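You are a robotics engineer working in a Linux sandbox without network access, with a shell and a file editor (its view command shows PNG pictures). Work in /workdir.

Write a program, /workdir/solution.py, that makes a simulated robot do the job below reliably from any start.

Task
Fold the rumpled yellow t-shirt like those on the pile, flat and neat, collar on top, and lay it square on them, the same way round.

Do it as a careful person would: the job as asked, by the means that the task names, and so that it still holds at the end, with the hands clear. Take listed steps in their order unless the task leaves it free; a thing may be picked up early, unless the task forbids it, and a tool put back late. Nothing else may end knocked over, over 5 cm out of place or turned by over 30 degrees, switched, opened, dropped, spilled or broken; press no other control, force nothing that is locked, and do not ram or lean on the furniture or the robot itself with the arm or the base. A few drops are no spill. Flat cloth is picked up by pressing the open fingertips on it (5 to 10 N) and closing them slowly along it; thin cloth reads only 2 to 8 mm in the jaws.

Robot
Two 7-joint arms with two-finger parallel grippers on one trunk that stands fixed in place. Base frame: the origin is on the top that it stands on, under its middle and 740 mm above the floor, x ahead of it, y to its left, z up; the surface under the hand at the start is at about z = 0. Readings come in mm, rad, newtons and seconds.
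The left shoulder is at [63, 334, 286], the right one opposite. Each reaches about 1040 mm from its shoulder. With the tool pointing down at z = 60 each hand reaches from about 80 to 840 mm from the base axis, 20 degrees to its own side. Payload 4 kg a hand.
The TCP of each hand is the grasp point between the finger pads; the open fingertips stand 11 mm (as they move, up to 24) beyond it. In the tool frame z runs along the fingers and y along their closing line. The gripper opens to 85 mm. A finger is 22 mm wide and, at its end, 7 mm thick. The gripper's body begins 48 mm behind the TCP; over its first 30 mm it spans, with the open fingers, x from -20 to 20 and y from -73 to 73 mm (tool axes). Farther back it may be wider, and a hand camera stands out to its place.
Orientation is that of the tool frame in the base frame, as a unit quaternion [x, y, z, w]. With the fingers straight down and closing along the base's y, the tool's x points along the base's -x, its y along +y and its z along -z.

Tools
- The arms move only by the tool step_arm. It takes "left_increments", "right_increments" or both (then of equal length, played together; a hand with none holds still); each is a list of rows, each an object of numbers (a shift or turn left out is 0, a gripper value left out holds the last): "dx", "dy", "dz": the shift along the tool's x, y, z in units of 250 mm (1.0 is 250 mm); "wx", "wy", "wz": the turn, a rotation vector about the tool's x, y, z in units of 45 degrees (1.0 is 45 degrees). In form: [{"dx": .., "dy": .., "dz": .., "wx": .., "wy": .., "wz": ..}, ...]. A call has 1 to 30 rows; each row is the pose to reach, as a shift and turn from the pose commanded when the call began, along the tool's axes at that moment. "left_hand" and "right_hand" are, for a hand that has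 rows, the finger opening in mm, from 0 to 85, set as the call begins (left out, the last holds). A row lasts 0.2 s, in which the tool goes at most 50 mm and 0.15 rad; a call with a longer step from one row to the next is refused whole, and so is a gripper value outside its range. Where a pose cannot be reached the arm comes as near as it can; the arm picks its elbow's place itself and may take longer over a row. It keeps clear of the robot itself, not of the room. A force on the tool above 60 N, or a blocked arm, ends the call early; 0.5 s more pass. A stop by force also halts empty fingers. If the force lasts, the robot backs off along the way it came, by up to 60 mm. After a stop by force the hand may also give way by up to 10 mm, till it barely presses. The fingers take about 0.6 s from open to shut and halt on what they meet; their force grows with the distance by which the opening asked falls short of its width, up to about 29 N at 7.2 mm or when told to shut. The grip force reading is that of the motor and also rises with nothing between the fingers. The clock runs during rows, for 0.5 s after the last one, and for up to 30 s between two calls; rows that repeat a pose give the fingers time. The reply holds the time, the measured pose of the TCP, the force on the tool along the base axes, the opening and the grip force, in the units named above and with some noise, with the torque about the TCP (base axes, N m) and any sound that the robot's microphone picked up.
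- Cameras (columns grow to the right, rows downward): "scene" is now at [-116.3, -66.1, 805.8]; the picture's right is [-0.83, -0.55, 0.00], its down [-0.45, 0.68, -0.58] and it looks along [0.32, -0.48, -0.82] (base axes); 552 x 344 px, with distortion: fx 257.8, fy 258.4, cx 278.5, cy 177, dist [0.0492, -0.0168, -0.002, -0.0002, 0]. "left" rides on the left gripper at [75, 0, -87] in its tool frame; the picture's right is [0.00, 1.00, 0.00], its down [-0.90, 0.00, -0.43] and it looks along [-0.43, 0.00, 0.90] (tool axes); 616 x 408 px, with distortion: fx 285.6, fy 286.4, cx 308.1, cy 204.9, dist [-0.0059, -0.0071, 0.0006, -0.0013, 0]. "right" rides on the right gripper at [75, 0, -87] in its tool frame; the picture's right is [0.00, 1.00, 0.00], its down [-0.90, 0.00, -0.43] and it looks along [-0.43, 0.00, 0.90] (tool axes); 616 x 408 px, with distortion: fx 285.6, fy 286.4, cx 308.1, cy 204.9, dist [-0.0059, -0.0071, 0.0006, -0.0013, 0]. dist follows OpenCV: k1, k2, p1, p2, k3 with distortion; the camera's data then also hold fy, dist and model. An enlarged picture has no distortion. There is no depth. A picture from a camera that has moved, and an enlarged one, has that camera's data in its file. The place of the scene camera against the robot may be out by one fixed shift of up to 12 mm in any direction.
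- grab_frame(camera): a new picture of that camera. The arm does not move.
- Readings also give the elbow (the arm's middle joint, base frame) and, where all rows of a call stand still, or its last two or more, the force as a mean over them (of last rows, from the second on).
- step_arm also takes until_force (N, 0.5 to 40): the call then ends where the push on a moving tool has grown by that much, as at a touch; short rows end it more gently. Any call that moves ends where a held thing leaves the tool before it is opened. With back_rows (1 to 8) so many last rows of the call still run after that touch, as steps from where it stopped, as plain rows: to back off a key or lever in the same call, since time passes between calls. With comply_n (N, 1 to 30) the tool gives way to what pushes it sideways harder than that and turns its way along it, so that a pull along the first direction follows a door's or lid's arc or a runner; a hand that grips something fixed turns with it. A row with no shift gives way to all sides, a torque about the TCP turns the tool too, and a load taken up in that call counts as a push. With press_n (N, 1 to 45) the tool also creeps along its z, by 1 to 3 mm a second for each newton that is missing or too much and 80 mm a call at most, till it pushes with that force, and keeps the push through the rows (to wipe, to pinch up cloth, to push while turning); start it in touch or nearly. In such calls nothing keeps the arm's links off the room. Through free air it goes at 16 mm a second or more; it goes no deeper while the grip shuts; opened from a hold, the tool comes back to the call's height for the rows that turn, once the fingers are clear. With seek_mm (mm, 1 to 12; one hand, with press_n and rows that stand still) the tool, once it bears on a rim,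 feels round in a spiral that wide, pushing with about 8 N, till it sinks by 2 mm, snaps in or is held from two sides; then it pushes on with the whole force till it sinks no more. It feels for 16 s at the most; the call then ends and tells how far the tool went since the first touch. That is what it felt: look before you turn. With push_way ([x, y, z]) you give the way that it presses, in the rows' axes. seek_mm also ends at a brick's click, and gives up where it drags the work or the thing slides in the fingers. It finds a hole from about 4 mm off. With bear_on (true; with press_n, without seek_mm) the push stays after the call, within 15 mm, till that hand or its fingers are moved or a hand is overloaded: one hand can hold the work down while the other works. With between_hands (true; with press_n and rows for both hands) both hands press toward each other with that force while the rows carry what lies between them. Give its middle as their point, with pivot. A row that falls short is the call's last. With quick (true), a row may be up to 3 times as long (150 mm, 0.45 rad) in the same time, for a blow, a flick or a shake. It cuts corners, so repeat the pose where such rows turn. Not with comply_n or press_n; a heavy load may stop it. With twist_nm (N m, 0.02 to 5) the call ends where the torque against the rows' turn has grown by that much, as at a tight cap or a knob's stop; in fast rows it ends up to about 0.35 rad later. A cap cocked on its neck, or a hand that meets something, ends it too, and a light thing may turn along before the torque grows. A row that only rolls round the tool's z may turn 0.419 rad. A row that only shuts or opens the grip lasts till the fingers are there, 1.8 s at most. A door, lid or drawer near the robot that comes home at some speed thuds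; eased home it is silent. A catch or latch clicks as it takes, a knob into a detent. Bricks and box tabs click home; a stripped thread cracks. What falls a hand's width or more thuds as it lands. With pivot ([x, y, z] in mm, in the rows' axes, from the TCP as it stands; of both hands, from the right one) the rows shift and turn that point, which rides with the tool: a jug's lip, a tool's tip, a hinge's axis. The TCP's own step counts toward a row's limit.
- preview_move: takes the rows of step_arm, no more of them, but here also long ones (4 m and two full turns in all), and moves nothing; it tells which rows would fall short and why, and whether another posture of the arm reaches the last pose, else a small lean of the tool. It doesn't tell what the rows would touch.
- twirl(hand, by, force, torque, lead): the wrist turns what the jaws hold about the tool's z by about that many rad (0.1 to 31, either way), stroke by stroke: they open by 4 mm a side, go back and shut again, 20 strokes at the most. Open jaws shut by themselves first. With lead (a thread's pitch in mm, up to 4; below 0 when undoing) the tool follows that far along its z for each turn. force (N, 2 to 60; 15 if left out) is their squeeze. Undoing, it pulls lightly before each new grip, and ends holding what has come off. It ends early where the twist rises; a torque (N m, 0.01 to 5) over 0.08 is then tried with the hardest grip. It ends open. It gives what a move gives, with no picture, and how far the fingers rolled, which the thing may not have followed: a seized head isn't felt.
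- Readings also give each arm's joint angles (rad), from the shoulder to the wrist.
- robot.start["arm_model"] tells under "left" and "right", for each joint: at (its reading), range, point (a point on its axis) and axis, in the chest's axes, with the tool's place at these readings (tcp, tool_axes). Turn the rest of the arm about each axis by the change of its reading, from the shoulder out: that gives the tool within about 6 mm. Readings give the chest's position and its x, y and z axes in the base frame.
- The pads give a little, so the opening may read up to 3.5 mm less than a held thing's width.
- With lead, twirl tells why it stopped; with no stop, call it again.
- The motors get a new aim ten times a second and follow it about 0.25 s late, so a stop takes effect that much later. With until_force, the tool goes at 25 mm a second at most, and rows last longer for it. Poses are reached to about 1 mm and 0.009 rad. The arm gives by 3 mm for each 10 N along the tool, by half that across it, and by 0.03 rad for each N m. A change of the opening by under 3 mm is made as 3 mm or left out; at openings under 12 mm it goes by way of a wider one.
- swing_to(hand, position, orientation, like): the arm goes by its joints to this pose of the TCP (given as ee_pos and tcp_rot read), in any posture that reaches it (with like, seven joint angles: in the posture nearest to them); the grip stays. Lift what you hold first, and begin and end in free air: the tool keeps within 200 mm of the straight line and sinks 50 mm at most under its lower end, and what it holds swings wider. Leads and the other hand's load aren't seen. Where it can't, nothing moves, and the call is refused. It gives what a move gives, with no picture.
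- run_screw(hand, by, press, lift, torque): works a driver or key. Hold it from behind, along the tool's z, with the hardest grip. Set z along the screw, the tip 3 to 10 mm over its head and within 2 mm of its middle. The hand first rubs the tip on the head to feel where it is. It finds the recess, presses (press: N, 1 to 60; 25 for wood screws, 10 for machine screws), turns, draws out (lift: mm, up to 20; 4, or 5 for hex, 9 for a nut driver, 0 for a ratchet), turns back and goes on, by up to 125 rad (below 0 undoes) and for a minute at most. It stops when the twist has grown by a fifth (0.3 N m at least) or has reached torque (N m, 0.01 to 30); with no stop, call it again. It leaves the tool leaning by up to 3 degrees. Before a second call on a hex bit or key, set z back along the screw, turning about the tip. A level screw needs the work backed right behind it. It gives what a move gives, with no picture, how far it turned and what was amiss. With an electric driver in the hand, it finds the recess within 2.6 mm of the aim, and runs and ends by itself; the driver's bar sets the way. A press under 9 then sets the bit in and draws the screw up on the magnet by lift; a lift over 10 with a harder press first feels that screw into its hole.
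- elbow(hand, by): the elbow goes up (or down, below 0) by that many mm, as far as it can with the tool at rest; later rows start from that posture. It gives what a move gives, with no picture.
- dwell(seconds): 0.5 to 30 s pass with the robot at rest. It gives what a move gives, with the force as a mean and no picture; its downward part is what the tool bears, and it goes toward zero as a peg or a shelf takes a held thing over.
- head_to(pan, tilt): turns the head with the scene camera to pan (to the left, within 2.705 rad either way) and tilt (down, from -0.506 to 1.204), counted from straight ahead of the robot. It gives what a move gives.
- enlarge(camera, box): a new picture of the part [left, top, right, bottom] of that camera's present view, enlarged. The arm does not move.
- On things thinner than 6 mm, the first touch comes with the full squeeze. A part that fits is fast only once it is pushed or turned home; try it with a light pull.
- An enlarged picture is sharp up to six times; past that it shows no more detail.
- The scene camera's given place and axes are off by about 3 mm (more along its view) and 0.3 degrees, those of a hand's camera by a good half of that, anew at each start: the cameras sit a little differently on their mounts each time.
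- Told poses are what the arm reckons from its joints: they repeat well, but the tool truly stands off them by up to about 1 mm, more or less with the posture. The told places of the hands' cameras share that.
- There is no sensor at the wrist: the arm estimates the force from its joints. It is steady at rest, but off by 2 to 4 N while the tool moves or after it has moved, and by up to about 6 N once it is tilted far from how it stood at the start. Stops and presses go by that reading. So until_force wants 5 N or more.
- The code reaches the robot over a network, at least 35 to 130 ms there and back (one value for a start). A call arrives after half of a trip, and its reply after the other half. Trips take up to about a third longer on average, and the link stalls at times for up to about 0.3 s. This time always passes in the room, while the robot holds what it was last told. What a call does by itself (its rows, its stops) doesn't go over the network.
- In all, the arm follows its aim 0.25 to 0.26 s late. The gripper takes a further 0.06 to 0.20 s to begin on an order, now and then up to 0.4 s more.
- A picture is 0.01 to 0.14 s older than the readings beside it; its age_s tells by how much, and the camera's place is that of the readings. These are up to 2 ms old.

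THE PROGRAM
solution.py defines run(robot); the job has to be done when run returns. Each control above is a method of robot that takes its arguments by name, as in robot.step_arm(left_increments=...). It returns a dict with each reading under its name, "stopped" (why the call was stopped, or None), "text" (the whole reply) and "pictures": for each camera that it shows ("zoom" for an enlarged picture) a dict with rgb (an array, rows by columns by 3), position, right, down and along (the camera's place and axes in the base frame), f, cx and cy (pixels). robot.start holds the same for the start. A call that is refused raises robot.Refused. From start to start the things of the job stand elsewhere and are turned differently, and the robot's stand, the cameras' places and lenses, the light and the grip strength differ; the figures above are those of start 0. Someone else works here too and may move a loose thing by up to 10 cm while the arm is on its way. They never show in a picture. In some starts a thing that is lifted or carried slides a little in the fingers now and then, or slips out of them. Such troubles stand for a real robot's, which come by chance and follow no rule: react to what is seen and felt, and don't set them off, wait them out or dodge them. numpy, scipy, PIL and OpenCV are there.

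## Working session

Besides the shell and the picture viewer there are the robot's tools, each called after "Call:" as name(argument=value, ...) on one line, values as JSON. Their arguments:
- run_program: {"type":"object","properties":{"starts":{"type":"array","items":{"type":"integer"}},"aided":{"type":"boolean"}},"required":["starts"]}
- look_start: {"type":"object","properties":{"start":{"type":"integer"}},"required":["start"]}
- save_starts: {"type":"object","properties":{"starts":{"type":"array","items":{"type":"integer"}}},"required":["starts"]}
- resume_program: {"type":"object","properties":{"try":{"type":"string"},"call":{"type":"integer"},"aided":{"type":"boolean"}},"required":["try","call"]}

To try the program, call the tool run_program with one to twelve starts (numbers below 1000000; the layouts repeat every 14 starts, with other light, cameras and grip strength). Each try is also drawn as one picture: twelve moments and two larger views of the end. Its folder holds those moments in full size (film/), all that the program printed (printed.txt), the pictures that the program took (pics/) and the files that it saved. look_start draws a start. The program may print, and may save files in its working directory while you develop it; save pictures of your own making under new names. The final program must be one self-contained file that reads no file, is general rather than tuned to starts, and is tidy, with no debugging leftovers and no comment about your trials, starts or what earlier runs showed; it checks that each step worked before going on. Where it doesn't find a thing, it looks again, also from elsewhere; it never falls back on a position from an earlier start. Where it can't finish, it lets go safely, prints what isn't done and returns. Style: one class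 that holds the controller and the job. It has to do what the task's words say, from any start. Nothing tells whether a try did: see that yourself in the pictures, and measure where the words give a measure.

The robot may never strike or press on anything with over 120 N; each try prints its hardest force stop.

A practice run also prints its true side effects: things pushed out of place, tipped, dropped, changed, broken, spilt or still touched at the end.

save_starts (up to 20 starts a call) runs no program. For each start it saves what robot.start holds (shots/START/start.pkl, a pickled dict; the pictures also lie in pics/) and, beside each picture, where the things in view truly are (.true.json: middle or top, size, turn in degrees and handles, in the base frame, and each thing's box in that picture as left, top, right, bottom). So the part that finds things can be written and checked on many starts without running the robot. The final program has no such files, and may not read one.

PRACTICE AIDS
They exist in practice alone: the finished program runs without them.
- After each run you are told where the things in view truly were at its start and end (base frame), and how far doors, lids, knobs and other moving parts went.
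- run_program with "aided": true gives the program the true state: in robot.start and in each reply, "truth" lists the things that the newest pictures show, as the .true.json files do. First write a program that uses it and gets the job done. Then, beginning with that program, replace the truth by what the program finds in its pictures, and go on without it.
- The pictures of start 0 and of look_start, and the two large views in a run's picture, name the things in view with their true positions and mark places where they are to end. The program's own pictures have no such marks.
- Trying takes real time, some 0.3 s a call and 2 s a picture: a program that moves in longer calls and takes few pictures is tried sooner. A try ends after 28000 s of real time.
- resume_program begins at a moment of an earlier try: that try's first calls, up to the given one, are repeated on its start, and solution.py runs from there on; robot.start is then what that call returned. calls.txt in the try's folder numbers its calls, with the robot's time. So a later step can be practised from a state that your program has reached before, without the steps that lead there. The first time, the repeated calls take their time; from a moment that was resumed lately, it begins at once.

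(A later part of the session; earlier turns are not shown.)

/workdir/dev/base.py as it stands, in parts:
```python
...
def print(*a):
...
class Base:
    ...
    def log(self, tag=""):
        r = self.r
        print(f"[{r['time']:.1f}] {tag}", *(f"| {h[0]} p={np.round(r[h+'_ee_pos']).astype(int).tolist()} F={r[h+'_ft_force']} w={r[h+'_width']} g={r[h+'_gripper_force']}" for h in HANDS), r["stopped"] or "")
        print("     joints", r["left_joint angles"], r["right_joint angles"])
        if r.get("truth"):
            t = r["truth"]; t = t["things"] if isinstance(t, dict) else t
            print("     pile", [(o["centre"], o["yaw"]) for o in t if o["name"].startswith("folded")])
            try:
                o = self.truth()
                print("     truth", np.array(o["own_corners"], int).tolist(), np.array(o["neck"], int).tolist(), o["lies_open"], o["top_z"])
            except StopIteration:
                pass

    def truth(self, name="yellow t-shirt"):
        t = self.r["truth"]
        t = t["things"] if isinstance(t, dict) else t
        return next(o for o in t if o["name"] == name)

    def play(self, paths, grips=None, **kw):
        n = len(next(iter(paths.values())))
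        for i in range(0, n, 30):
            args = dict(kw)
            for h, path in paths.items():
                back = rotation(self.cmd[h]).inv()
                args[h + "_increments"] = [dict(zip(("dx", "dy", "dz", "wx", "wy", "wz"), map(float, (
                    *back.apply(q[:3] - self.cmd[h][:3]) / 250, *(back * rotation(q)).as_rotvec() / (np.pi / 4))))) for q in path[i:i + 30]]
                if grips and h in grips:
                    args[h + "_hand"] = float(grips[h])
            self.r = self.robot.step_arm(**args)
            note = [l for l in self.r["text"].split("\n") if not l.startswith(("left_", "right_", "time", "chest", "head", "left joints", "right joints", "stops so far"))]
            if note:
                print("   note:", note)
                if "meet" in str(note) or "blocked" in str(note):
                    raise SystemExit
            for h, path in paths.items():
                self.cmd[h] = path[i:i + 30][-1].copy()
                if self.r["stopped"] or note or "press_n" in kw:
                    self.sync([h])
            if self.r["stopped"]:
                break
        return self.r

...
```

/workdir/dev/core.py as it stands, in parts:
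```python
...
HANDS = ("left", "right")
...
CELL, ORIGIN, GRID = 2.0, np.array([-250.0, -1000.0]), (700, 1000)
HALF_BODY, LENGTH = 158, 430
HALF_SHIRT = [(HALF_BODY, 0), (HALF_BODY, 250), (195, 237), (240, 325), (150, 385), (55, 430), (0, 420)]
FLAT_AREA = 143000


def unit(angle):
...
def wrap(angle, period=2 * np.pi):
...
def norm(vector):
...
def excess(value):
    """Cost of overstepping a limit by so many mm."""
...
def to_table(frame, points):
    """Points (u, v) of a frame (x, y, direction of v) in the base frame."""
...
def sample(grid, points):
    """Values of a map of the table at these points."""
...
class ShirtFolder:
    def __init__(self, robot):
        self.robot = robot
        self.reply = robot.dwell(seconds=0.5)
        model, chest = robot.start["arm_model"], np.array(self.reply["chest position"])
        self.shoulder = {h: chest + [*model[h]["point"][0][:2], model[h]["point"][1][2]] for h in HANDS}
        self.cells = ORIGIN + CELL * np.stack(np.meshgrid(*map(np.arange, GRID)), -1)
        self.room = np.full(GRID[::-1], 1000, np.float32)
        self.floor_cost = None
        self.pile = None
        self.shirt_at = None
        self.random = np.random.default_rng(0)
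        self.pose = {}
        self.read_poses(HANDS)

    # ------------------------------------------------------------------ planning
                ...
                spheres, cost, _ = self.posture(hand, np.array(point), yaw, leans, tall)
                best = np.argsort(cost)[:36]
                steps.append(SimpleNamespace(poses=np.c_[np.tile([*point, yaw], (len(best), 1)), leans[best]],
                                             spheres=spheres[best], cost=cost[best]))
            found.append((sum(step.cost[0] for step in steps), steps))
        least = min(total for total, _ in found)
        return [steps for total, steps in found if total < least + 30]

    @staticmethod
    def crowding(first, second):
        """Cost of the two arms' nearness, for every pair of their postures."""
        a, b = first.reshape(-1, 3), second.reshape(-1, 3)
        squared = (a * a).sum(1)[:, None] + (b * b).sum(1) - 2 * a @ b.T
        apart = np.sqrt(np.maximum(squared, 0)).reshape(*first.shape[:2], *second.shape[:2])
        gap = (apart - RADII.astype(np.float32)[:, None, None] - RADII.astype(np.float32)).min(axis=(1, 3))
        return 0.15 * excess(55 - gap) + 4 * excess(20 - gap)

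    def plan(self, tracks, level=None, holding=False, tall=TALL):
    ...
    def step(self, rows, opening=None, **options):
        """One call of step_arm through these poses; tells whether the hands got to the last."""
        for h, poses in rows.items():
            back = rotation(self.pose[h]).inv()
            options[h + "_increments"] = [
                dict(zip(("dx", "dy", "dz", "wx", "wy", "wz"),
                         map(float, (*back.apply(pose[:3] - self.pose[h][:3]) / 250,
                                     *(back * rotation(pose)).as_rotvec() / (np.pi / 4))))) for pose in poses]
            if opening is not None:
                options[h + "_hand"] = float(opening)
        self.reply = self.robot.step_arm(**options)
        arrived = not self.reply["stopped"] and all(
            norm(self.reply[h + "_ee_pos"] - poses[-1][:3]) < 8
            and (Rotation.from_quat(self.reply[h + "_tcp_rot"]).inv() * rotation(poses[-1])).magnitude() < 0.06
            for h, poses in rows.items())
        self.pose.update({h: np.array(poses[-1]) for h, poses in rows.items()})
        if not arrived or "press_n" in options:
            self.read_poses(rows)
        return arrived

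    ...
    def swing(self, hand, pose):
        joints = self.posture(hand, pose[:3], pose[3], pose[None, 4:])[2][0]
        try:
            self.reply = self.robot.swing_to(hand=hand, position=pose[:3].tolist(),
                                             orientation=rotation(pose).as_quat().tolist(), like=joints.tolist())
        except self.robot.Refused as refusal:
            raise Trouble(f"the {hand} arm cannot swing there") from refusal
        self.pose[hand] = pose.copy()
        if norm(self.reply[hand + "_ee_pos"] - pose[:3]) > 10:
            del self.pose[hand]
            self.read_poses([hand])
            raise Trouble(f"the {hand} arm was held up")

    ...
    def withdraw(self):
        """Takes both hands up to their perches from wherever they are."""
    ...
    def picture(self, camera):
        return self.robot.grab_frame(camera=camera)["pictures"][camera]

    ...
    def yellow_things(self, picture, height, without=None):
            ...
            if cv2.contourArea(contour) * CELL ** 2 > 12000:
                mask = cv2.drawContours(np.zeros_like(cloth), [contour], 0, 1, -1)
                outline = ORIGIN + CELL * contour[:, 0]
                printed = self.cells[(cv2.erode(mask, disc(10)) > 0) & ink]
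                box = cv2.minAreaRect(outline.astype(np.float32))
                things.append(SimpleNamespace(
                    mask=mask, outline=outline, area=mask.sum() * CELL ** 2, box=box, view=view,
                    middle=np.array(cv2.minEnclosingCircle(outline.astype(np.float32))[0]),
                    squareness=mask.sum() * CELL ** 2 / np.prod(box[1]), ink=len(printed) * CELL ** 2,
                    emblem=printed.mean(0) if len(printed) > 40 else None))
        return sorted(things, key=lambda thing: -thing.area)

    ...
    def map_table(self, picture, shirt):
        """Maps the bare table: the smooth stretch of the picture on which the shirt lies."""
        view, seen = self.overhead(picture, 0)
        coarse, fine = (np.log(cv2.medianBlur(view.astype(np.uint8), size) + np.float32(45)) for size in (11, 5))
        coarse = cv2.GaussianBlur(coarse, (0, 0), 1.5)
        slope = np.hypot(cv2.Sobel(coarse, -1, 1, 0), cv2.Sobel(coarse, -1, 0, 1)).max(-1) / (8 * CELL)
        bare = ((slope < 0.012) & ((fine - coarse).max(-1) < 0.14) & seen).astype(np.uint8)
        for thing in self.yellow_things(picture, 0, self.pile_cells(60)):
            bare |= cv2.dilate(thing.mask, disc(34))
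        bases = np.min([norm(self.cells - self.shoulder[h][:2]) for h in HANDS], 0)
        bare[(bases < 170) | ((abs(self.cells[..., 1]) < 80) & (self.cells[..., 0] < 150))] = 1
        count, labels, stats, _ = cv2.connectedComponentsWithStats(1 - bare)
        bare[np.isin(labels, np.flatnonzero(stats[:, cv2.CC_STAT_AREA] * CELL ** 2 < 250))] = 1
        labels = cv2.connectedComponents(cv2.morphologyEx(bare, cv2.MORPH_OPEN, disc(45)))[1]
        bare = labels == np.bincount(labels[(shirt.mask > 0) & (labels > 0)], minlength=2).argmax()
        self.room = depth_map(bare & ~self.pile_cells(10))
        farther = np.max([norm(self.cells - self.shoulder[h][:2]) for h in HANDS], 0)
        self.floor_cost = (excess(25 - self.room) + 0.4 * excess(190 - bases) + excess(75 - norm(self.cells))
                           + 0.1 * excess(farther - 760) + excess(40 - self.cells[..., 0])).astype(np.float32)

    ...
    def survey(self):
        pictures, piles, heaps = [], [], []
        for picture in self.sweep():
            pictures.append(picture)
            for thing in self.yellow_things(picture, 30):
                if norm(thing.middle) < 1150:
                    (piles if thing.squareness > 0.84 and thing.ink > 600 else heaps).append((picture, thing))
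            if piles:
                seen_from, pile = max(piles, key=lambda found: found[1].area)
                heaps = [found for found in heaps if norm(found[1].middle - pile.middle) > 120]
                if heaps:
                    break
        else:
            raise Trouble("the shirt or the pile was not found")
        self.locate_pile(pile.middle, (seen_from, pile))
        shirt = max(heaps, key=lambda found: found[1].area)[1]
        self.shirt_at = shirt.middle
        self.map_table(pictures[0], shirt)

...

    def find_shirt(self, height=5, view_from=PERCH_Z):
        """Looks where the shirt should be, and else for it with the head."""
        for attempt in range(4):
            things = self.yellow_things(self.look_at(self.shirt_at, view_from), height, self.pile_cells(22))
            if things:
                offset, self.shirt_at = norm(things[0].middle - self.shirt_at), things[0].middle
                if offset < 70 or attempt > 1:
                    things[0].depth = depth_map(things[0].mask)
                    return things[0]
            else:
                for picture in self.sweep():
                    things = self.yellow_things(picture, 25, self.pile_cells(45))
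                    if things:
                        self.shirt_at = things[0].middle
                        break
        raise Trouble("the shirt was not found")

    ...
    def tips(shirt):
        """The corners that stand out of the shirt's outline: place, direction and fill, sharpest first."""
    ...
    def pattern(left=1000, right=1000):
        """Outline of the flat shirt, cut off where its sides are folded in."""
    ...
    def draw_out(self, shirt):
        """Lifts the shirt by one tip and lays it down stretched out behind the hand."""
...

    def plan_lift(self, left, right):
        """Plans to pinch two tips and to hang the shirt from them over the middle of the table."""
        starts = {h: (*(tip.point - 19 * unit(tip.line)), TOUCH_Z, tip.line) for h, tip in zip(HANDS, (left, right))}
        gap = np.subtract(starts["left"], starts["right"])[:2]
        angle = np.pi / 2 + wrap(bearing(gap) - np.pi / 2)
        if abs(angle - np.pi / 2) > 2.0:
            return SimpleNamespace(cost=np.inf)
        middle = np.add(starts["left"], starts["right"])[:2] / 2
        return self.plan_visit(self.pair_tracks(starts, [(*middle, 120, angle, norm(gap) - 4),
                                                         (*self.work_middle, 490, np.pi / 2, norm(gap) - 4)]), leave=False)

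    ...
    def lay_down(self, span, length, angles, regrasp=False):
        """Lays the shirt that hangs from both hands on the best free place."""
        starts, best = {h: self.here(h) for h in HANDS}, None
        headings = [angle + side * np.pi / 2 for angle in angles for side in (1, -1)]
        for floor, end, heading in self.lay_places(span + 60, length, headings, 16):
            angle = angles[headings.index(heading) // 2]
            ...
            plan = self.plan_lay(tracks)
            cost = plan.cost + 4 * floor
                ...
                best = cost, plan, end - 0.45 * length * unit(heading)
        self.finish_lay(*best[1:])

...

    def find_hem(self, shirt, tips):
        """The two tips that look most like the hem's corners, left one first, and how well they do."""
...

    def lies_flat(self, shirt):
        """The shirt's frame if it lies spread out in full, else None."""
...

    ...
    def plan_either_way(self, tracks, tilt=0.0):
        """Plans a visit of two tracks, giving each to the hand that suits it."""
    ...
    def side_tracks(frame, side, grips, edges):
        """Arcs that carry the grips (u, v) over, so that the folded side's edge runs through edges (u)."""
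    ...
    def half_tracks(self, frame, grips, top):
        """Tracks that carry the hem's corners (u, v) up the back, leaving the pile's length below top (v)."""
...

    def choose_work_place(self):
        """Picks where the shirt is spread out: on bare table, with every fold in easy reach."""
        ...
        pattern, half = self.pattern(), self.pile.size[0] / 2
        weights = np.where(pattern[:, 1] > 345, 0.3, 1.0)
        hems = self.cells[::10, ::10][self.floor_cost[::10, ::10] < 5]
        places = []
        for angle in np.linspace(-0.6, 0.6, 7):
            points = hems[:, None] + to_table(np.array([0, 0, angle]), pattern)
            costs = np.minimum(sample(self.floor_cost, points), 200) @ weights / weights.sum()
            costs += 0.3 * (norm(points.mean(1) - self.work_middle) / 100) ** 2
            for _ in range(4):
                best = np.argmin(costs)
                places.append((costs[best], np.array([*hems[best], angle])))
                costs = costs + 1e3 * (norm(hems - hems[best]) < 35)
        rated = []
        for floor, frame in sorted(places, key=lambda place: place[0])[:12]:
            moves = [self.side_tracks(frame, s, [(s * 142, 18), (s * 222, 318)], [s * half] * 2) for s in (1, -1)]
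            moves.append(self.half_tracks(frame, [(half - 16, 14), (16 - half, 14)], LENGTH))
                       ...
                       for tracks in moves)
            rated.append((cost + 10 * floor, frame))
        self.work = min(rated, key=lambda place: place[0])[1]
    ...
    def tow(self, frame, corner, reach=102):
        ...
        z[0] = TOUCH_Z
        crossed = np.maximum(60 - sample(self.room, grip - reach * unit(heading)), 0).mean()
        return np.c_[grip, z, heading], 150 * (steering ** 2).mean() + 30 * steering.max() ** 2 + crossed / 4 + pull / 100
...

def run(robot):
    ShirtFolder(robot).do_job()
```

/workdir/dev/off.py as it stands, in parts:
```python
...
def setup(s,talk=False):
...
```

```bash
cd /workdir; python3 - <<'E'
s=open('dev/core.py').read()
old=s[s.index("        weights = np.where(pattern[:, 1] > 345, 0.3, 1.0)"):s.index("        rated = []")]
new='''        hems = self.cells[::10, ::10][self.floor_cost[::10, ::10] < 5]
        places = []
        for angle in np.linspace(-1.5, 1.5, 13):
            points = hems[:, None] + to_table(np.array([0, 0, angle]), pattern)
            costs = np.minimum(sample(self.floor_cost, points), 200).mean(1)
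            costs += 0.1 * (norm(points.mean(1) - self.work_middle) / 100) ** 2
            for _ in range(3):
                best = np.argmin(costs)
                places.append((costs[best], np.array([*hems[best], angle])))
                costs = costs + 1e3 * (norm(hems - hems[best]) < 35)
'''
s=s.replace(old,new)
s=s.replace("key=lambda place: place[0])[:12]:\n            moves","key=lambda place: place[0])[:20]:\n            moves")
s=s.replace("rated.append((cost + 10 * floor, frame))","rated.append((cost + 25 * floor + 4 * abs(frame[2]), frame))")
s=s.replace("excess(75 - norm(self.cells))","3 * excess(80 - norm(self.cells))")
s=s.replace("crossed = np.maximum(60 - sample(self.room, grip - reach * unit(heading)), 0).mean()","crossed = np.maximum(60 - sample(self.room, grip - reach * unit(heading)), 0).mean() * pull / 450")
s=s.replace("FLAT_AREA = 143000\n","")
s=s.replace("        self.shirt_at = None\n","        self.shirt_at = None\n        self.work = None\n        self.work_middle = None\n        self.released = None\n")
open('dev/core.py','w').write(s)
E
rm -f v/s.png; time python3 dev/t1.py
```

```text
0 work [90.   20.   -0.25] [300.   6.] 11.5
  side 1 7.0 {'left': array([453.04, 156.42,  28.  ,   2.89,   0.14,  -0.03]), 'right': array([142.57, 153.13,  28.  ,   6.03,  -0.  ,   0.  ])}
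  side -1 5.2 {'left': array([  72.31, -122.04,   28.  ,    2.89,   -0.07,    0.02]), 'right': array([ 343.19, -273.77,   28.  ,    2.89,   -0.07,    0.02])}
  half 184.0 {'left': array([ 84.14, -59.52,  28.  ,   1.32,   0.25,   0.59]), 'right': array([122.99,  92.6 ,  28.  ,   4.46,   0.04,  -0.23])}
   the folded end 22.9 {'left': array([ 399.95, -162.86,   42.  ,    3.16,    0.  ,    0.  ]), 'right': array([ 243.98, -166.1 ,   42.  ,    3.16,    0.3 ,   -0.3 ])}
  at [320.   -70.     1.59] 9.1
   the corner 4.3 {'right': array([ 772.16, -582.84,   78.  ,    3.89,    0.15,   -0.15])}
   draw 4.0 {'right': array([140.  , 140.  ,  34.  ,   2.58,   0.  ,   0.  ])}
1.485710620880127
4 work [170.   220.    -1.25] [254.   2.] 13.9
  side 1 133.4 {'left': array([310.43, 247.69,  28.  ,   5.03,  -0.02,   0.07]), 'right': array([480.95, -11.78,  28.  ,   5.03,   0.2 ,  -0.6 ])}
  side -1 28.8 {'left': array([ 40.92, 158.14,  28.  ,   1.89,  -0.11,   0.33]), 'right': array([  59.6 , -151.78,   28.  ,    5.03,    0.07,   -0.2 ])}
  half 12.7 {'left': array([248.91, 231.47,  28.  ,   3.46,  -0.23,  -0.18]), 'right': array([ 99.92, 181.96,  28.  ,   6.6 ,   0.1 ,  -0.07])}
   the folded end 10.9 {'left': array([ 309.95, -162.86,   42.  ,    3.16,    0.  ,   -0.15]), 'right': array([ 153.98, -166.1 ,   42.  ,    6.3 ,    0.  ,   -0.3 ])}
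  at [230.   -70.     1.59] 13.7
   the corner 3.4 {'right': array([ 672.75, -582.3 ,   78.  ,    3.89,    0.  ,    0.  ])}
   draw 5.2 {'right': array([170.  , 170.  ,  34.  ,   5.41,   0.  ,   0.  ])}
1.3033883571624756
11 work [150.   60.   -0.5] [350.  -2.] 12.4
  side 1 8.6 {'left': array([233.87, 175.99,  28.  ,   2.64,  -0.12,   0.07]), 'right': array([535.5 , 102.37,  28.  ,   5.78,   0.12,  -0.07])}
  side -1 4.4 {'left': array([ 97.72, -73.25,  28.  ,   2.64,   0.  ,   0.  ]), 'right': array([ 322.64, -287.28,   28.  ,    2.64,   -0.06,    0.03])}
  half 47.9 {'left': array([124.65, -15.6 ,  28.  ,   1.07,   0.12,   0.01]), 'right': array([199.92, 122.18,  28.  ,   4.21,  -0.01,  -0.23])}
   the folded end 20.0 {'left': array([ 502.93, -269.87,   42.  ,    3.31,    0.  ,   -0.3 ]), 'right': array([ 349.2 , -296.38,   42.  ,    3.31,    0.  ,    0.3 ])}
  at [ 410.   -190.      1.74] 7.7
   the corner 10.6 {'right': array([ 869.58, -684.16,   78.  ,    3.86,    0.6 ,   -0.15])}
   draw 3.4 {'right': array([170.  , 170.  ,  34.  ,   2.88,   0.  ,   0.  ])}
0.8272597789764404
2 work [270. -40.   1.] [396. 128.] 12.3
  side 1 6.1 {'left': array([255.01, 347.53,  28.  ,   4.14,  -0.15,  -0.24]), 'right': array([160.24,  51.87,  28.  ,   4.14,   0.  ,  -0.  ])}
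  side -1 10.0 {'left': array([628.62, 107.64,  28.  ,   4.14,   0.  ,   0.  ]), 'right': array([ 399.21, -101.58,   28.  ,    4.14,   -0.11,   -0.18])}
  half 14.2 {'left': array([343.62, -70.63,  28.  ,   2.57,   0.17,   0.01]), 'right': array([211.51,  14.19,  28.  ,   5.71,   0.23,  -0.03])}
   the folded end 30.0 {'left': array([406.24, 407.04,  42.  ,   1.67,   0.15,  -0.15]), 'right': array([421.81, 251.82,  42.  ,   1.67,   0.  ,   0.3 ])}
  at [320.   320.     3.24] 8.3
   the corner 9.2 {'left': array([784.55, 769.27,  78.  ,   2.3 ,   0.45,   0.15])}
   draw 3.5 {'left': array([560.  , 260.  ,  34.  ,   2.54,   0.  ,   0.  ])}
1.214404821395874
5 work [210.   -20.     0.75] [398. 126.] 13.3
  side 1 4.6 {'left': array([291.35, 359.2 ,  28.  ,   3.89,  -0.1 ,  -0.1 ]), 'right': array([126.38,  96.17,  28.  ,   3.89,   0.  ,  -0.  ])}
  side -1 10.9 {'left': array([594.  ,  34.33,  28.  ,   3.89,   0.  ,   0.  ]), 'right': array([ 319.96, -111.63,   28.  ,    3.89,   -0.2 ,   -0.19])}
  half 18.8 {'left': array([273.75, -67.89,  28.  ,   2.32,   0.12,   0.02]), 'right': array([166.74,  46.98,  28.  ,   5.46,   0.26,  -0.14])}
   the folded end 18.3 {'left': array([422.26, 388.95,  42.  ,   1.82,   0.15,  -0.15]), 'right': array([460.86, 237.8 ,  42.  ,   1.82,   0.  ,   0.15])}
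  at [350.   290.     3.39] 9.7
   the corner 7.9 {'left': array([782.22, 771.84,  78.  ,   2.32,   0.45,   0.15])}
   draw 3.5 {'left': array([560.  , 260.  ,  34.  ,   1.99,   0.  ,   0.  ])}
0.893007755279541
7 work [210.   -20.     0.75] [396. 138.] 12.7
  side 1 4.7 {'left': array([291.35, 359.2 ,  28.  ,   3.89,  -0.1 ,  -0.1 ]), 'right': array([126.38,  96.17,  28.  ,   3.89,   0.  ,  -0.  ])}
  side -1 14.7 {'left': array([594.  ,  34.33,  28.  ,   3.89,   0.  ,   0.  ]), 'right': array([ 319.96, -111.63,   28.  ,    3.89,   -0.26,   -0.24])}
  half 21.2 {'left': array([273.75, -67.89,  28.  ,   2.32,   0.17,  -0.03]), 'right': array([166.74,  46.98,  28.  ,   5.46,   0.26,  -0.14])}
   the folded end 24.7 {'left': array([251.16, 221.34,  42.  ,   2.02,  -0.3 ,  -0.3 ]), 'right': array([319.02,  80.87,  42.  ,   2.02,   0.  ,   0.15])}
  at [200.   110.     3.59] 9.8
   the corner 6.7 {'left': array([734.91, 768.87,  78.  ,   2.29,   0.3 ,   0.15])}
   draw 3.5 {'left': array([530.  , 290.  ,  34.  ,   2.73,   0.  ,   0.  ])}
1.0369822978973389
real	2m39.932s
user	4m53.191s
sys	0m0.436s
```

View /workdir/v/s.png

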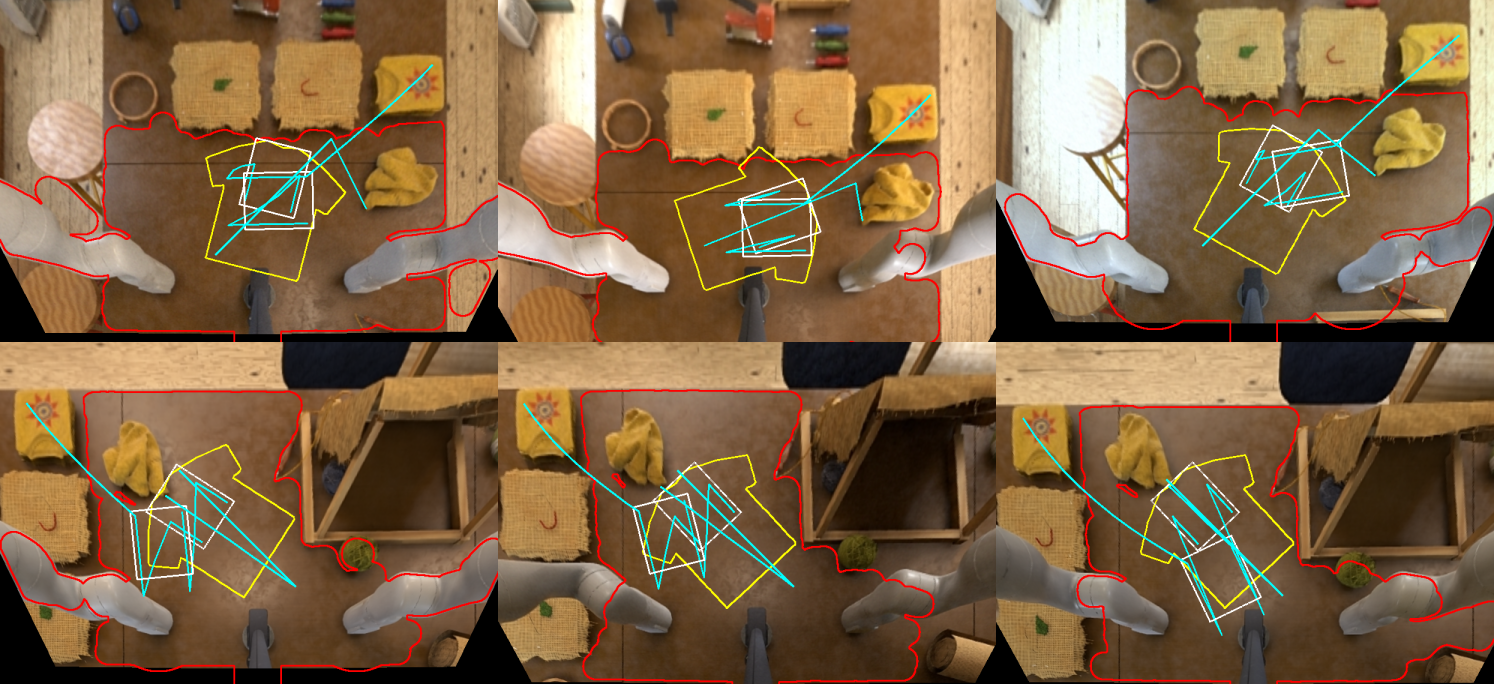

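```bash
cd /workdir; python3 - <<'E'
s=open('dev/core.py').read()
old=s[s.index("        rated = []\n"):s.index("    @staticmethod\n    def extreme")]
new='''        best = np.inf
        for floor, frame in sorted(places, key=lambda place: place[0]):
            cost = 25 * floor + 4 * abs(frame[2])
            moves = [(self.half_tracks(frame, [(half - 16, 14), (16 - half, 14)], LENGTH), 0.1)]
            moves += [(self.side_tracks(frame, s, [(s * 142, 18), (s * 222, 318)], [s * half] * 2), 0) for s in (1, -1)]
            moves.append(([[(*to_table(frame, (s * 144, v)), z, frame[2] + s * np.pi / 2) for v, z in ((14, 30), (450, 430))]
                           for s in (1, -1)], 0))
            for tracks, tilt in moves:
                if cost < best:
                    cost += self.plan_either_way(tracks, tilt).cost
            if cost < best:
                best, self.work = cost, frame

'''
s=s.replace(old,new)
open('dev/core.py','w').write(s)
E
cat > dev/t4.py <<'E'
import sys; sys.path.insert(0,'dev')
from off import *
for s in map(int,sys.argv[1:]):
    f,heap,pic=setup(s)
    t=time.time(); f.choose_work_place(); fr=f.work; half=94.5
    cs=[f.plan_either_way(f.side_tracks(fr,sd,[(sd*142,18),(sd*222,318)],[sd*half]*2)).cost for sd in (1,-1)]+[f.plan_either_way(f.half_tracks(fr,[(half-16,14),(16-half,14)],LENGTH),0.1).cost]
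    P=to_table(fr,f.pattern())
    print(s,'work',f.work,f.work_middle,round(time.time()-t,1),np.array(cs),sample(f.room,P).min(),norm(P).min())
E
export OMP_NUM_THREADS=1 OPENBLAS_NUM_THREADS=1; (python3 dev/t4.py 0 4 11 > /tmp/a.txt &  python3 dev/t4.py 2 5 7 > /tmp/b.txt; wait); cat /tmp/a.txt /tmp/b.txt
cat > dev/wrap.py <<'E'


# ---------------------------------------------------------------- development only
import time as _time, traceback as _tb, pickle as _pk
np.set_printoptions(precision=2, suppress=True, linewidth=220)
_LOG = open("log.txt", "w")
_T0 = _time.time()
def log(*a):
    _LOG.write(" ".join(str(x) for x in a) + "\n"); _LOG.flush()


class Spy:
    def __init__(self, robot):
        self._r, self.start, self.Refused, self.n, self.t, self.pics = robot, robot.start, robot.Refused, 0, 0, 0
    def __getattr__(self, name):
        def call(**k):
            self.n += 1
            try:
                r = getattr(self._r, name)(**k)
            except self.Refused as e:
                log("  REFUSED", name, str(e)[:400]); raise
            if "left_ee_pos" in r:
                self.t = r["time"]
                hs = [h for h in HANDS if h + "_increments" in k or k.get("hand") == h]
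                opt = {a: b for a, b in k.items() if not a.endswith("_increments") and a not in ("position", "orientation", "like")}
                log(f"  #{self.n} [{r['time']:.1f}] {name[:4]}", len(k.get(hs[0] + "_increments", [])) if hs else "", opt,
                    *(f"|{h[0]} {np.round(r[h+'_ee_pos']).astype(int).tolist()} F={r[h+'_ft_force']} w={r[h+'_width']} g={r[h+'_gripper_force']} j={np.round(r[h+'_joint angles'],1).tolist()}" for h in hs),
                    ("STOPPED " + str(r["stopped"])) if r["stopped"] else "")
                note = [l for l in r["text"].split("\n") if not l.startswith(("left_", "right_", "time", "chest", "head", "left joints", "right joints", "stops so far"))]
                if note: log("    NOTE", str(note)[:500])
            elif r.get("pictures"):
                log(f"  #{self.n} picture", k)
                t = r.get("truth")
                if t:
                    t = t["things"] if isinstance(t, dict) else t
                    for o in t:
                        if o["name"] == "yellow t-shirt" and o.get("own_corners"):
                            log("    TRUTH", np.array(o["own_corners"], int).tolist(), np.array(o["neck"], int).tolist(), o.get("lies_open"), o.get("top_z"))
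                        elif o["name"].startswith("folded") and o.get("centre"):
                            log("    TRUTH pile", o["centre"], o["yaw"])
            return r
        return call


def _brief(x):
    if isinstance(x, SimpleNamespace):
        return "{" + " ".join(f"{k}={_brief(v)}" for k, v in vars(x).items() if k in ("cost", "point", "fill", "area", "middle", "squareness", "ink", "box")) + "}"
    if isinstance(x, (tuple, list)):
        return "(" + ", ".join(_brief(v) for v in x[:9]) + ")"
    if isinstance(x, np.ndarray):
        return str(x) if x.size < 13 else f"arr(max {abs(x).max():.0f})"
    if isinstance(x, dict):
        return "dict"
    return f"{x:.2f}" if isinstance(x, (float, np.floating)) else str(x)


def _traced(name):
    plain = getattr(ShirtFolder, name)
    static = isinstance(ShirtFolder.__dict__[name], staticmethod)
    def method(self, *a, **k):
        if name not in QUIET: log(f"[{self.robot.t:.0f}s {_time.time() - _T0:.0f}r] > {name}", _brief(a))
        try:
            out = plain(*a, **k) if static else plain(self, *a, **k)
        except Trouble as e:
            log("  TROUBLE in", name, e); raise
        if out is not None: log(f"   < {name}", _brief(out))
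        if name == "find_shirt": self.shot(out)
        if name in ("survey", "choose_work_place", "locate_pile"):
            log("   state", self.pile, self.work, self.work_middle)
        if name == "choose_work_place":
            _pk.dump({k: getattr(self, k) for k in ("pile", "work", "work_middle")}, open("state.pkl", "wb"))
            cv2.imwrite("room.png", np.clip(self.room + 128, 0, 255).astype(np.uint8))
        if name in ("pinch", "finish_lay"): log("   poses", {h: p[a[0].marks[3 if name == "pinch" else -4]] for h, p in a[0].poses.items()})
        return out
    return method


class Dev(ShirtFolder):
    shots = 0
    def shot(self, thing):
        self.shots += 1
        v = thing.view.astype(np.uint8).copy()
        px = lambda p: tuple(int(round(a)) for a in (np.asarray(p)[:2] - ORIGIN) / CELL)
        for p in thing.outline[::3]: v[px(p)[::-1]] = (255, 255, 255)
        for t in ShirtFolder.tips(thing): cv2.line(v, px(t.point), px(t.point + 25 * unit(t.line)), (255, 0, 0), 1)
        for h in HANDS:
            cv2.circle(v, px(self.shoulder[h]), 23, (0, 255, 255), 1)
        cv2.circle(v, px((0, 0)), 25, (0, 255, 255), 1)
        cx, cy = px(thing.middle)
        v = cv2.getRectSubPix(v, (340, 340), (cx, cy)).transpose(1, 0, 2)[::-1, ::-1, ::-1].copy()
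        cv2.putText(v, f"{self.shots} t={self.robot.t:.0f} #{self.robot.n} {np.round(thing.middle).astype(int)}", (3, 13), 0, 0.42, (255, 255, 255))
        cv2.imwrite(f"shot{self.shots:02d}.png", v)


QUIET = ("tips", "find_hem", "lies_flat", "fit", "plan_lift")
for _name in ("survey locate_pile choose_work_place find_shirt tips find_hem lies_flat fit draw_out plan_lift choose_pair pinch tauten lay_down finish_lay "
              "let_go spread_out fold_sides fold_in_half check_packet turn_over stack fold inspect correct").split():
    if _name in ShirtFolder.__dict__:
        setattr(Dev, _name, _traced(_name))


def run(robot):
    try:
        job(Dev(Spy(robot)))
    except BaseException:
        log(_tb.format_exc()); print(_tb.format_exc()[-600:])
    log("END", _time.time() - _T0)


E
cat > dev/mk2.sh <<'E'
#!/bin/bash
# usage: mk2.sh <<< 'def job(f): ...'
cd /workdir; python3 - <<'P' > solution.py
s=open('dev/core.py').read()
print(s[:s.index("\n\ndef run(robot)")]+open('dev/wrap.py').read())
P
cat >> solution.py; python3 -m py_compile solution.py
E
chmod +x dev/mk2.sh
```

```text
0 work [110.    0.    0.5] [300.   6.] 54.7 [ 5.66 14.53 34.87] 4.25 96.54182149227779
4 work [170.   220.    -1.25] [254.   2.] 39.1 [133.41  28.77  12.65] -33.375 72.84918614367028
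11 work [ 230.   -200.      1.25] [350.  -2.] 66.0 [8.54 6.49 9.3 ] 46.385464 123.36108477557138
2 work [190.   20.    0.5] [396. 128.] 56.5 [ 7.84  9.92 20.63] 21.772675 176.34025976008567
5 work [190.   20.    0.5] [398. 126.] 65.4 [ 3.98  9.54 21.43] 27.871124 176.34025976008567
7 work [210.   -20.     0.75] [396. 138.] 53.9 [ 4.66 14.75 21.17] 16.449806 140.02206338134357
```

```bash
cd /workdir; dev/mk2.sh <<'E'
def job(f):
    f.withdraw()
    f.survey()
    f.choose_work_place()
    f.draw_out(f.find_shirt())
    f.find_shirt()
E
```

```text
(no output)
```

Call:
run_program(starts=[0,2,4,11,7,1,3,6,9,10], aided=true)

```text
start 0: the program ran to its end; ended at 4 s after 3 calls; force stops 0; side effects: none; picture: runs/019_start0/film.png
truly, at the start (base frame, mm): yellow t-shirt middle [379.0, -457.0, 26.0], its own corners (two of the hem, then the upper outer ends) [[362.0, -449.0, 1.0], [391.0, -510.0, 1.0], [409.0, -547.0, 5.0], [321.0, -378.0, 1.0]], the middle of its top edge [369.0, -572.0, 1.0], 24% lying open; heart practice frame middle [681.0, -187.0, 25.0], turned 90.0 degrees; leaf practice frame middle [678.0, 139.0, 25.0], turned 90.0 degrees; folded yellow t-shirt middle [682.0, -485.0, 31.0], turned 1.0 degrees
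truly, at the end (base frame, mm): yellow t-shirt middle [379.0, -457.0, 26.0], its own corners (two of the hem, then the upper outer ends) [[362.0, -449.0, 1.0], [391.0, -510.0, 1.0], [409.0, -547.0, 5.0], [321.0, -378.0, 1.0]], the middle of its top edge [369.0, -572.0, 1.0], 24% lying open
                ~~~~~^^^^^^^^^^^^^^^
  File "solution.py", line 499, in survey
    for picture in self.sweep():
                   ~~~~~~~~~~^^
  File "solution.py", line 459, in sweep
    self.perch(h, SIDE[h] * 1.2)
    ~~~~~~~~~~^^^^^^^^^^^^^^^^^^
  File "solution.py", line 328, in perch
    self.swing(hand, np.array([*place, PERCH_Z, azimuth + np.pi, 0, 0]))
    ~~~~~~~~~~^^^^^^^^^^^^^^^^^^^^^^^^^^^^^^^^^^^^^^^^^^^^^^^^^^^^^^^^^^
  File "solution.py", line 319, in swing
    raise Trouble(f"the {hand} arm cannot swing there") from refusal
<run_path>.Trouble: the left arm cannot swing there

start 2: the program ran to its end; ended at 5 s after 3 calls; force stops 0; side effects: none; picture: runs/019_start2/film.png
truly, at the start (base frame, mm): yellow t-shirt middle [574.0, 393.0, 26.0], its own corners (two of the hem, then the upper outer ends) [[567.0, 375.0, 1.0], [625.0, 408.0, 1.0], [661.0, 430.0, 5.0], [500.0, 327.0, 1.0]], the middle of its top edge [689.0, 392.0, 1.0], 24% lying open; heart practice frame middle [387.0, 681.0, 25.0], turned 180.0 degrees; maple punch needle middle [581.0, -86.0, 11.0], turned 155.0 degrees; folded yellow t-shirt middle [685.0, 681.0, 31.0], turned 91.0 degrees; yarn ball middle [505.0, -252.0, 34.0], turned -150.0 degrees; folded yellow t-shirt middle [674.0, 689.0, 10.0], turned 89.0 degrees
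truly, at the end (base frame, mm): yellow t-shirt middle [574.0, 393.0, 26.0], its own corners (two of the hem, then the upper outer ends) [[567.0, 375.0, 1.0], [625.0, 408.0, 1.0], [661.0, 430.0, 5.0], [500.0, 327.0, 1.0]], the middle of its top edge [689.0, 392.0, 1.0], 24% lying open
                ~~~~~^^^^^^^^^^^^^^^
  File "solution.py", line 499, in survey
    for picture in self.sweep():
                   ~~~~~~~~~~^^
  File "solution.py", line 459, in sweep
    self.perch(h, SIDE[h] * 1.2)
    ~~~~~~~~~~^^^^^^^^^^^^^^^^^^
  File "solution.py", line 328, in perch
    self.swing(hand, np.array([*place, PERCH_Z, azimuth + np.pi, 0, 0]))
    ~~~~~~~~~~^^^^^^^^^^^^^^^^^^^^^^^^^^^^^^^^^^^^^^^^^^^^^^^^^^^^^^^^^^
  File "solution.py", line 319, in swing
    raise Trouble(f"the {hand} arm cannot swing there") from refusal
<run_path>.Trouble: the left arm cannot swing there

start 4: the program ran to its end; ended at 5 s after 3 calls; force stops 0; side effects: none; picture: runs/019_start4/film.png
truly, at the start (base frame, mm): yellow t-shirt middle [324.0, -465.0, 26.0], its own corners (two of the hem, then the upper outer ends) [[307.0, -457.0, 1.0], [334.0, -518.0, 1.0], [352.0, -556.0, 5.0], [266.0, -385.0, 1.0]], the middle of its top edge [311.0, -580.0, 1.0], 24% lying open; heart practice frame middle [581.0, -187.0, 25.0], turned 90.0 degrees; leaf practice frame middle [578.0, 139.0, 25.0], turned 90.0 degrees; folded yellow t-shirt middle [582.0, -485.0, 31.0], turned 1.0 degrees; folded yellow t-shirt middle [589.0, -474.0, 10.0], turned -1.0 degrees
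truly, at the end (base frame, mm): yellow t-shirt middle [324.0, -465.0, 26.0], its own corners (two of the hem, then the upper outer ends) [[307.0, -457.0, 1.0], [334.0, -518.0, 1.0], [352.0, -556.0, 5.0], [266.0, -385.0, 1.0]], the middle of its top edge [311.0, -580.0, 1.0], 24% lying open
                ~~~~~^^^^^^^^^^^^^^^
  File "solution.py", line 499, in survey
    for picture in self.sweep():
                   ~~~~~~~~~~^^
  File "solution.py", line 459, in sweep
    self.perch(h, SIDE[h] * 1.2)
    ~~~~~~~~~~^^^^^^^^^^^^^^^^^^
  File "solution.py", line 328, in perch
    self.swing(hand, np.array([*place, PERCH_Z, azimuth + np.pi, 0, 0]))
    ~~~~~~~~~~^^^^^^^^^^^^^^^^^^^^^^^^^^^^^^^^^^^^^^^^^^^^^^^^^^^^^^^^^^
  File "solution.py", line 319, in swing
    raise Trouble(f"the {hand} arm cannot swing there") from refusal
<run_path>.Trouble: the left arm cannot swing there

start 11: the program ran to its end; ended at 5 s after 3 calls; force stops 0; side effects: none; picture: runs/019_start11/film.png
truly, at the start (base frame, mm): yellow t-shirt middle [505.0, -504.0, 26.0], its own corners (two of the hem, then the upper outer ends) [[487.0, -497.0, 1.0], [522.0, -554.0, 1.0], [544.0, -590.0, 5.0], [438.0, -431.0, 1.0]], the middle of its top edge [507.0, -619.0, 1.0], 24% lying open; folded yellow t-shirt middle [782.0, -584.0, 31.0], turned 1.0 degrees
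truly, at the end (base frame, mm): yellow t-shirt middle [505.0, -504.0, 26.0], its own corners (two of the hem, then the upper outer ends) [[487.0, -497.0, 1.0], [522.0, -554.0, 1.0], [544.0, -590.0, 5.0], [438.0, -431.0, 1.0]], the middle of its top edge [507.0, -619.0, 1.0], 24% lying open
                ~~~~~^^^^^^^^^^^^^^^
  File "solution.py", line 499, in survey
    for picture in self.sweep():
                   ~~~~~~~~~~^^
  File "solution.py", line 459, in sweep
    self.perch(h, SIDE[h] * 1.2)
    ~~~~~~~~~~^^^^^^^^^^^^^^^^^^
  File "solution.py", line 328, in perch
    self.swing(hand, np.array([*place, PERCH_Z, azimuth + np.pi, 0, 0]))
    ~~~~~~~~~~^^^^^^^^^^^^^^^^^^^^^^^^^^^^^^^^^^^^^^^^^^^^^^^^^^^^^^^^^^
  File "solution.py", line 319, in swing
    raise Trouble(f"the {hand} arm cannot swing there") from refusal
<run_path>.Trouble: the left arm cannot swing there

start 7: the program ran to its end; ended at 4 s after 3 calls; force stops 0; side effects: none; picture: runs/019_start7/film.png
truly, at the start (base frame, mm): yellow t-shirt middle [597.0, 374.0, 26.0], its own corners (two of the hem, then the upper outer ends) [[593.0, 355.0, 1.0], [646.0, 396.0, 1.0], [679.0, 422.0, 5.0], [532.0, 299.0, 1.0]], the middle of its top edge [711.0, 388.0, 1.0], 24% lying open; heart practice frame middle [337.0, 681.0, 25.0], turned 180.0 degrees; maple punch needle middle [531.0, -86.0, 11.0], turned 155.0 degrees; yarn ball middle [455.0, -252.0, 34.0], turned -150.0 degrees; folded yellow t-shirt middle [635.0, 681.0, 31.0], turned 91.0 degrees; folded yellow t-shirt middle [624.0, 689.0, 10.0], turned 89.0 degrees
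truly, at the end (base frame, mm): yellow t-shirt middle [597.0, 374.0, 26.0], its own corners (two of the hem, then the upper outer ends) [[593.0, 355.0, 1.0], [646.0, 396.0, 1.0], [679.0, 422.0, 5.0], [532.0, 299.0, 1.0]], the middle of its top edge [711.0, 388.0, 1.0], 24% lying open
                ~~~~~^^^^^^^^^^^^^^^
  File "solution.py", line 499, in survey
    for picture in self.sweep():
                   ~~~~~~~~~~^^
  File "solution.py", line 459, in sweep
    self.perch(h, SIDE[h] * 1.2)
    ~~~~~~~~~~^^^^^^^^^^^^^^^^^^
  File "solution.py", line 328, in perch
    self.swing(hand, np.array([*place, PERCH_Z, azimuth + np.pi, 0, 0]))
    ~~~~~~~~~~^^^^^^^^^^^^^^^^^^^^^^^^^^^^^^^^^^^^^^^^^^^^^^^^^^^^^^^^^^
  File "solution.py", line 319, in swing
    raise Trouble(f"the {hand} arm cannot swing there") from refusal
<run_path>.Trouble: the left arm cannot swing there

start 1: the program ran to its end; ended at 5 s after 3 calls; force stops 0; side effects: none; picture: runs/019_start1/film.png
truly, at the start (base frame, mm): yellow t-shirt middle [396.0, -374.0, 26.0], its own corners (two of the hem, then the upper outer ends) [[378.0, -368.0, 1.0], [414.0, -424.0, 1.0], [438.0, -460.0, 5.0], [327.0, -303.0, 1.0]], the middle of its top edge [401.0, -489.0, 1.0], 24% lying open; heart practice frame middle [681.0, -187.0, 25.0], turned 90.0 degrees; leaf practice frame middle [678.0, 139.0, 25.0], turned 90.0 degrees; folded yellow t-shirt middle [682.0, -485.0, 31.0], turned 1.0 degrees
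truly, at the end (base frame, mm): yellow t-shirt middle [396.0, -374.0, 26.0], its own corners (two of the hem, then the upper outer ends) [[378.0, -368.0, 1.0], [414.0, -424.0, 1.0], [438.0, -460.0, 5.0], [327.0, -303.0, 1.0]], the middle of its top edge [401.0, -489.0, 1.0], 24% lying open
                ~~~~~^^^^^^^^^^^^^^^
  File "solution.py", line 499, in survey
    for picture in self.sweep():
                   ~~~~~~~~~~^^
  File "solution.py", line 459, in sweep
    self.perch(h, SIDE[h] * 1.2)
    ~~~~~~~~~~^^^^^^^^^^^^^^^^^^
  File "solution.py", line 328, in perch
    self.swing(hand, np.array([*place, PERCH_Z, azimuth + np.pi, 0, 0]))
    ~~~~~~~~~~^^^^^^^^^^^^^^^^^^^^^^^^^^^^^^^^^^^^^^^^^^^^^^^^^^^^^^^^^^
  File "solution.py", line 319, in swing
    raise Trouble(f"the {hand} arm cannot swing there") from refusal
<run_path>.Trouble: the left arm cannot swing there

start 3: the program ran to its end; ended at 4 s after 3 calls; force stops 0; side effects: none; picture: runs/019_start3/film.png
truly, at the start (base frame, mm): yellow t-shirt middle [583.0, 387.0, 26.0], its own corners (two of the hem, then the upper outer ends) [[577.0, 369.0, 1.0], [634.0, 405.0, 1.0], [669.0, 428.0, 5.0], [511.0, 319.0, 1.0]], the middle of its top edge [698.0, 391.0, 1.0], 24% lying open; maple punch needle middle [581.0, -86.0, 11.0], turned 155.0 degrees; heart practice frame middle [387.0, 681.0, 25.0], turned -180.0 degrees; yarn ball middle [505.0, -252.0, 34.0], turned -150.0 degrees
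truly, at the end (base frame, mm): yellow t-shirt middle [583.0, 387.0, 26.0], its own corners (two of the hem, then the upper outer ends) [[577.0, 369.0, 1.0], [634.0, 405.0, 1.0], [669.0, 428.0, 5.0], [511.0, 319.0, 1.0]], the middle of its top edge [698.0, 391.0, 1.0], 24% lying open
                ~~~~~^^^^^^^^^^^^^^^
  File "solution.py", line 499, in survey
    for picture in self.sweep():
                   ~~~~~~~~~~^^
  File "solution.py", line 459, in sweep
    self.perch(h, SIDE[h] * 1.2)
    ~~~~~~~~~~^^^^^^^^^^^^^^^^^^
  File "solution.py", line 328, in perch
    self.swing(hand, np.array([*place, PERCH_Z, azimuth + np.pi, 0, 0]))
    ~~~~~~~~~~^^^^^^^^^^^^^^^^^^^^^^^^^^^^^^^^^^^^^^^^^^^^^^^^^^^^^^^^^^
  File "solution.py", line 319, in swing
    raise Trouble(f"the {hand} arm cannot swing there") from refusal
<run_path>.Trouble: the left arm cannot swing there

start 6: the program ran to its end; ended at 4 s after 3 calls; force stops 0; side effects: none; picture: runs/019_start6/film.png
truly, at the start (base frame, mm): yellow t-shirt middle [377.0, -485.0, 26.0], its own corners (two of the hem, then the upper outer ends) [[358.0, -486.0, 1.0], [412.0, -525.0, 1.0], [447.0, -549.0, 5.0], [287.0, -445.0, 1.0]], the middle of its top edge [424.0, -590.0, 1.0], 24% lying open; folded yellow t-shirt middle [682.0, -485.0, 31.0], turned 1.0 degrees; folded yellow t-shirt middle [689.0, -474.0, 10.0], turned -1.0 degrees; heart practice frame middle [681.0, -187.0, 25.0], turned 90.0 degrees; leaf practice frame middle [678.0, 139.0, 25.0], turned 90.0 degrees
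truly, at the end (base frame, mm): yellow t-shirt middle [377.0, -485.0, 26.0], its own corners (two of the hem, then the upper outer ends) [[358.0, -486.0, 1.0], [412.0, -525.0, 1.0], [447.0, -549.0, 5.0], [287.0, -445.0, 1.0]], the middle of its top edge [424.0, -590.0, 1.0], 24% lying open
                ~~~~~^^^^^^^^^^^^^^^
  File "solution.py", line 499, in survey
    for picture in self.sweep():
                   ~~~~~~~~~~^^
  File "solution.py", line 459, in sweep
    self.perch(h, SIDE[h] * 1.2)
    ~~~~~~~~~~^^^^^^^^^^^^^^^^^^
  File "solution.py", line 328, in perch
    self.swing(hand, np.array([*place, PERCH_Z, azimuth + np.pi, 0, 0]))
    ~~~~~~~~~~^^^^^^^^^^^^^^^^^^^^^^^^^^^^^^^^^^^^^^^^^^^^^^^^^^^^^^^^^^
  File "solution.py", line 319, in swing
    raise Trouble(f"the {hand} arm cannot swing there") from refusal
<run_path>.Trouble: the left arm cannot swing there

start 9: the program ran to its end; ended at 5 s after 3 calls; force stops 0; side effects: none; picture: runs/019_start9/film.png
truly, at the start (base frame, mm): yellow t-shirt middle [397.0, -469.0, 26.0], its own corners (two of the hem, then the upper outer ends) [[382.0, -458.0, 1.0], [400.0, -523.0, 1.0], [411.0, -563.0, 5.0], [353.0, -381.0, 1.0]], the middle of its top edge [368.0, -580.0, 1.0], 23% lying open; folded yellow t-shirt middle [682.0, -485.0, 31.0], turned 1.0 degrees; folded yellow t-shirt middle [689.0, -474.0, 10.0], turned -1.0 degrees; heart practice frame middle [681.0, -186.0, 25.0], turned 90.0 degrees
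truly, at the end (base frame, mm): yellow t-shirt middle [397.0, -469.0, 26.0], its own corners (two of the hem, then the upper outer ends) [[382.0, -458.0, 1.0], [400.0, -523.0, 1.0], [411.0, -563.0, 5.0], [353.0, -381.0, 1.0]], the middle of its top edge [368.0, -580.0, 1.0], 23% lying open
                ~~~~~^^^^^^^^^^^^^^^
  File "solution.py", line 499, in survey
    for picture in self.sweep():
                   ~~~~~~~~~~^^
  File "solution.py", line 459, in sweep
    self.perch(h, SIDE[h] * 1.2)
    ~~~~~~~~~~^^^^^^^^^^^^^^^^^^
  File "solution.py", line 328, in perch
    self.swing(hand, np.array([*place, PERCH_Z, azimuth + np.pi, 0, 0]))
    ~~~~~~~~~~^^^^^^^^^^^^^^^^^^^^^^^^^^^^^^^^^^^^^^^^^^^^^^^^^^^^^^^^^^
  File "solution.py", line 319, in swing
    raise Trouble(f"the {hand} arm cannot swing there") from refusal
<run_path>.Trouble: the left arm cannot swing there

start 10: the program ran to its end; ended at 5 s after 3 calls; force stops 0; side effects: none; picture: runs/019_start10/film.png
truly, at the start (base frame, mm): yellow t-shirt middle [366.0, -445.0, 26.0], its own corners (two of the hem, then the upper outer ends) [[347.0, -445.0, 1.0], [399.0, -486.0, 1.0], [433.0, -511.0, 5.0], [277.0, -400.0, 1.0]], the middle of its top edge [408.0, -551.0, 1.0], 24% lying open; leaf practice frame middle [678.0, 140.0, 25.0], turned 90.0 degrees; heart practice frame middle [681.0, -186.0, 25.0], turned 90.0 degrees; folded yellow t-shirt middle [682.0, -485.0, 31.0], turned 1.0 degrees
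truly, at the end (base frame, mm): yellow t-shirt middle [366.0, -445.0, 26.0], its own corners (two of the hem, then the upper outer ends) [[347.0, -445.0, 1.0], [399.0, -486.0, 1.0], [433.0, -511.0, 5.0], [277.0, -400.0, 1.0]], the middle of its top edge [408.0, -551.0, 1.0], 24% lying open
                ~~~~~^^^^^^^^^^^^^^^
  File "solution.py", line 499, in survey
    for picture in self.sweep():
                   ~~~~~~~~~~^^
  File "solution.py", line 459, in sweep
    self.perch(h, SIDE[h] * 1.2)
    ~~~~~~~~~~^^^^^^^^^^^^^^^^^^
  File "solution.py", line 328, in perch
    self.swing(hand, np.array([*place, PERCH_Z, azimuth + np.pi, 0, 0]))
    ~~~~~~~~~~^^^^^^^^^^^^^^^^^^^^^^^^^^^^^^^^^^^^^^^^^^^^^^^^^^^^^^^^^^
  File "solution.py", line 319, in swing
    raise Trouble(f"the {hand} arm cannot swing there") from refusal
<run_path>.Trouble: the left arm cannot swing there
```

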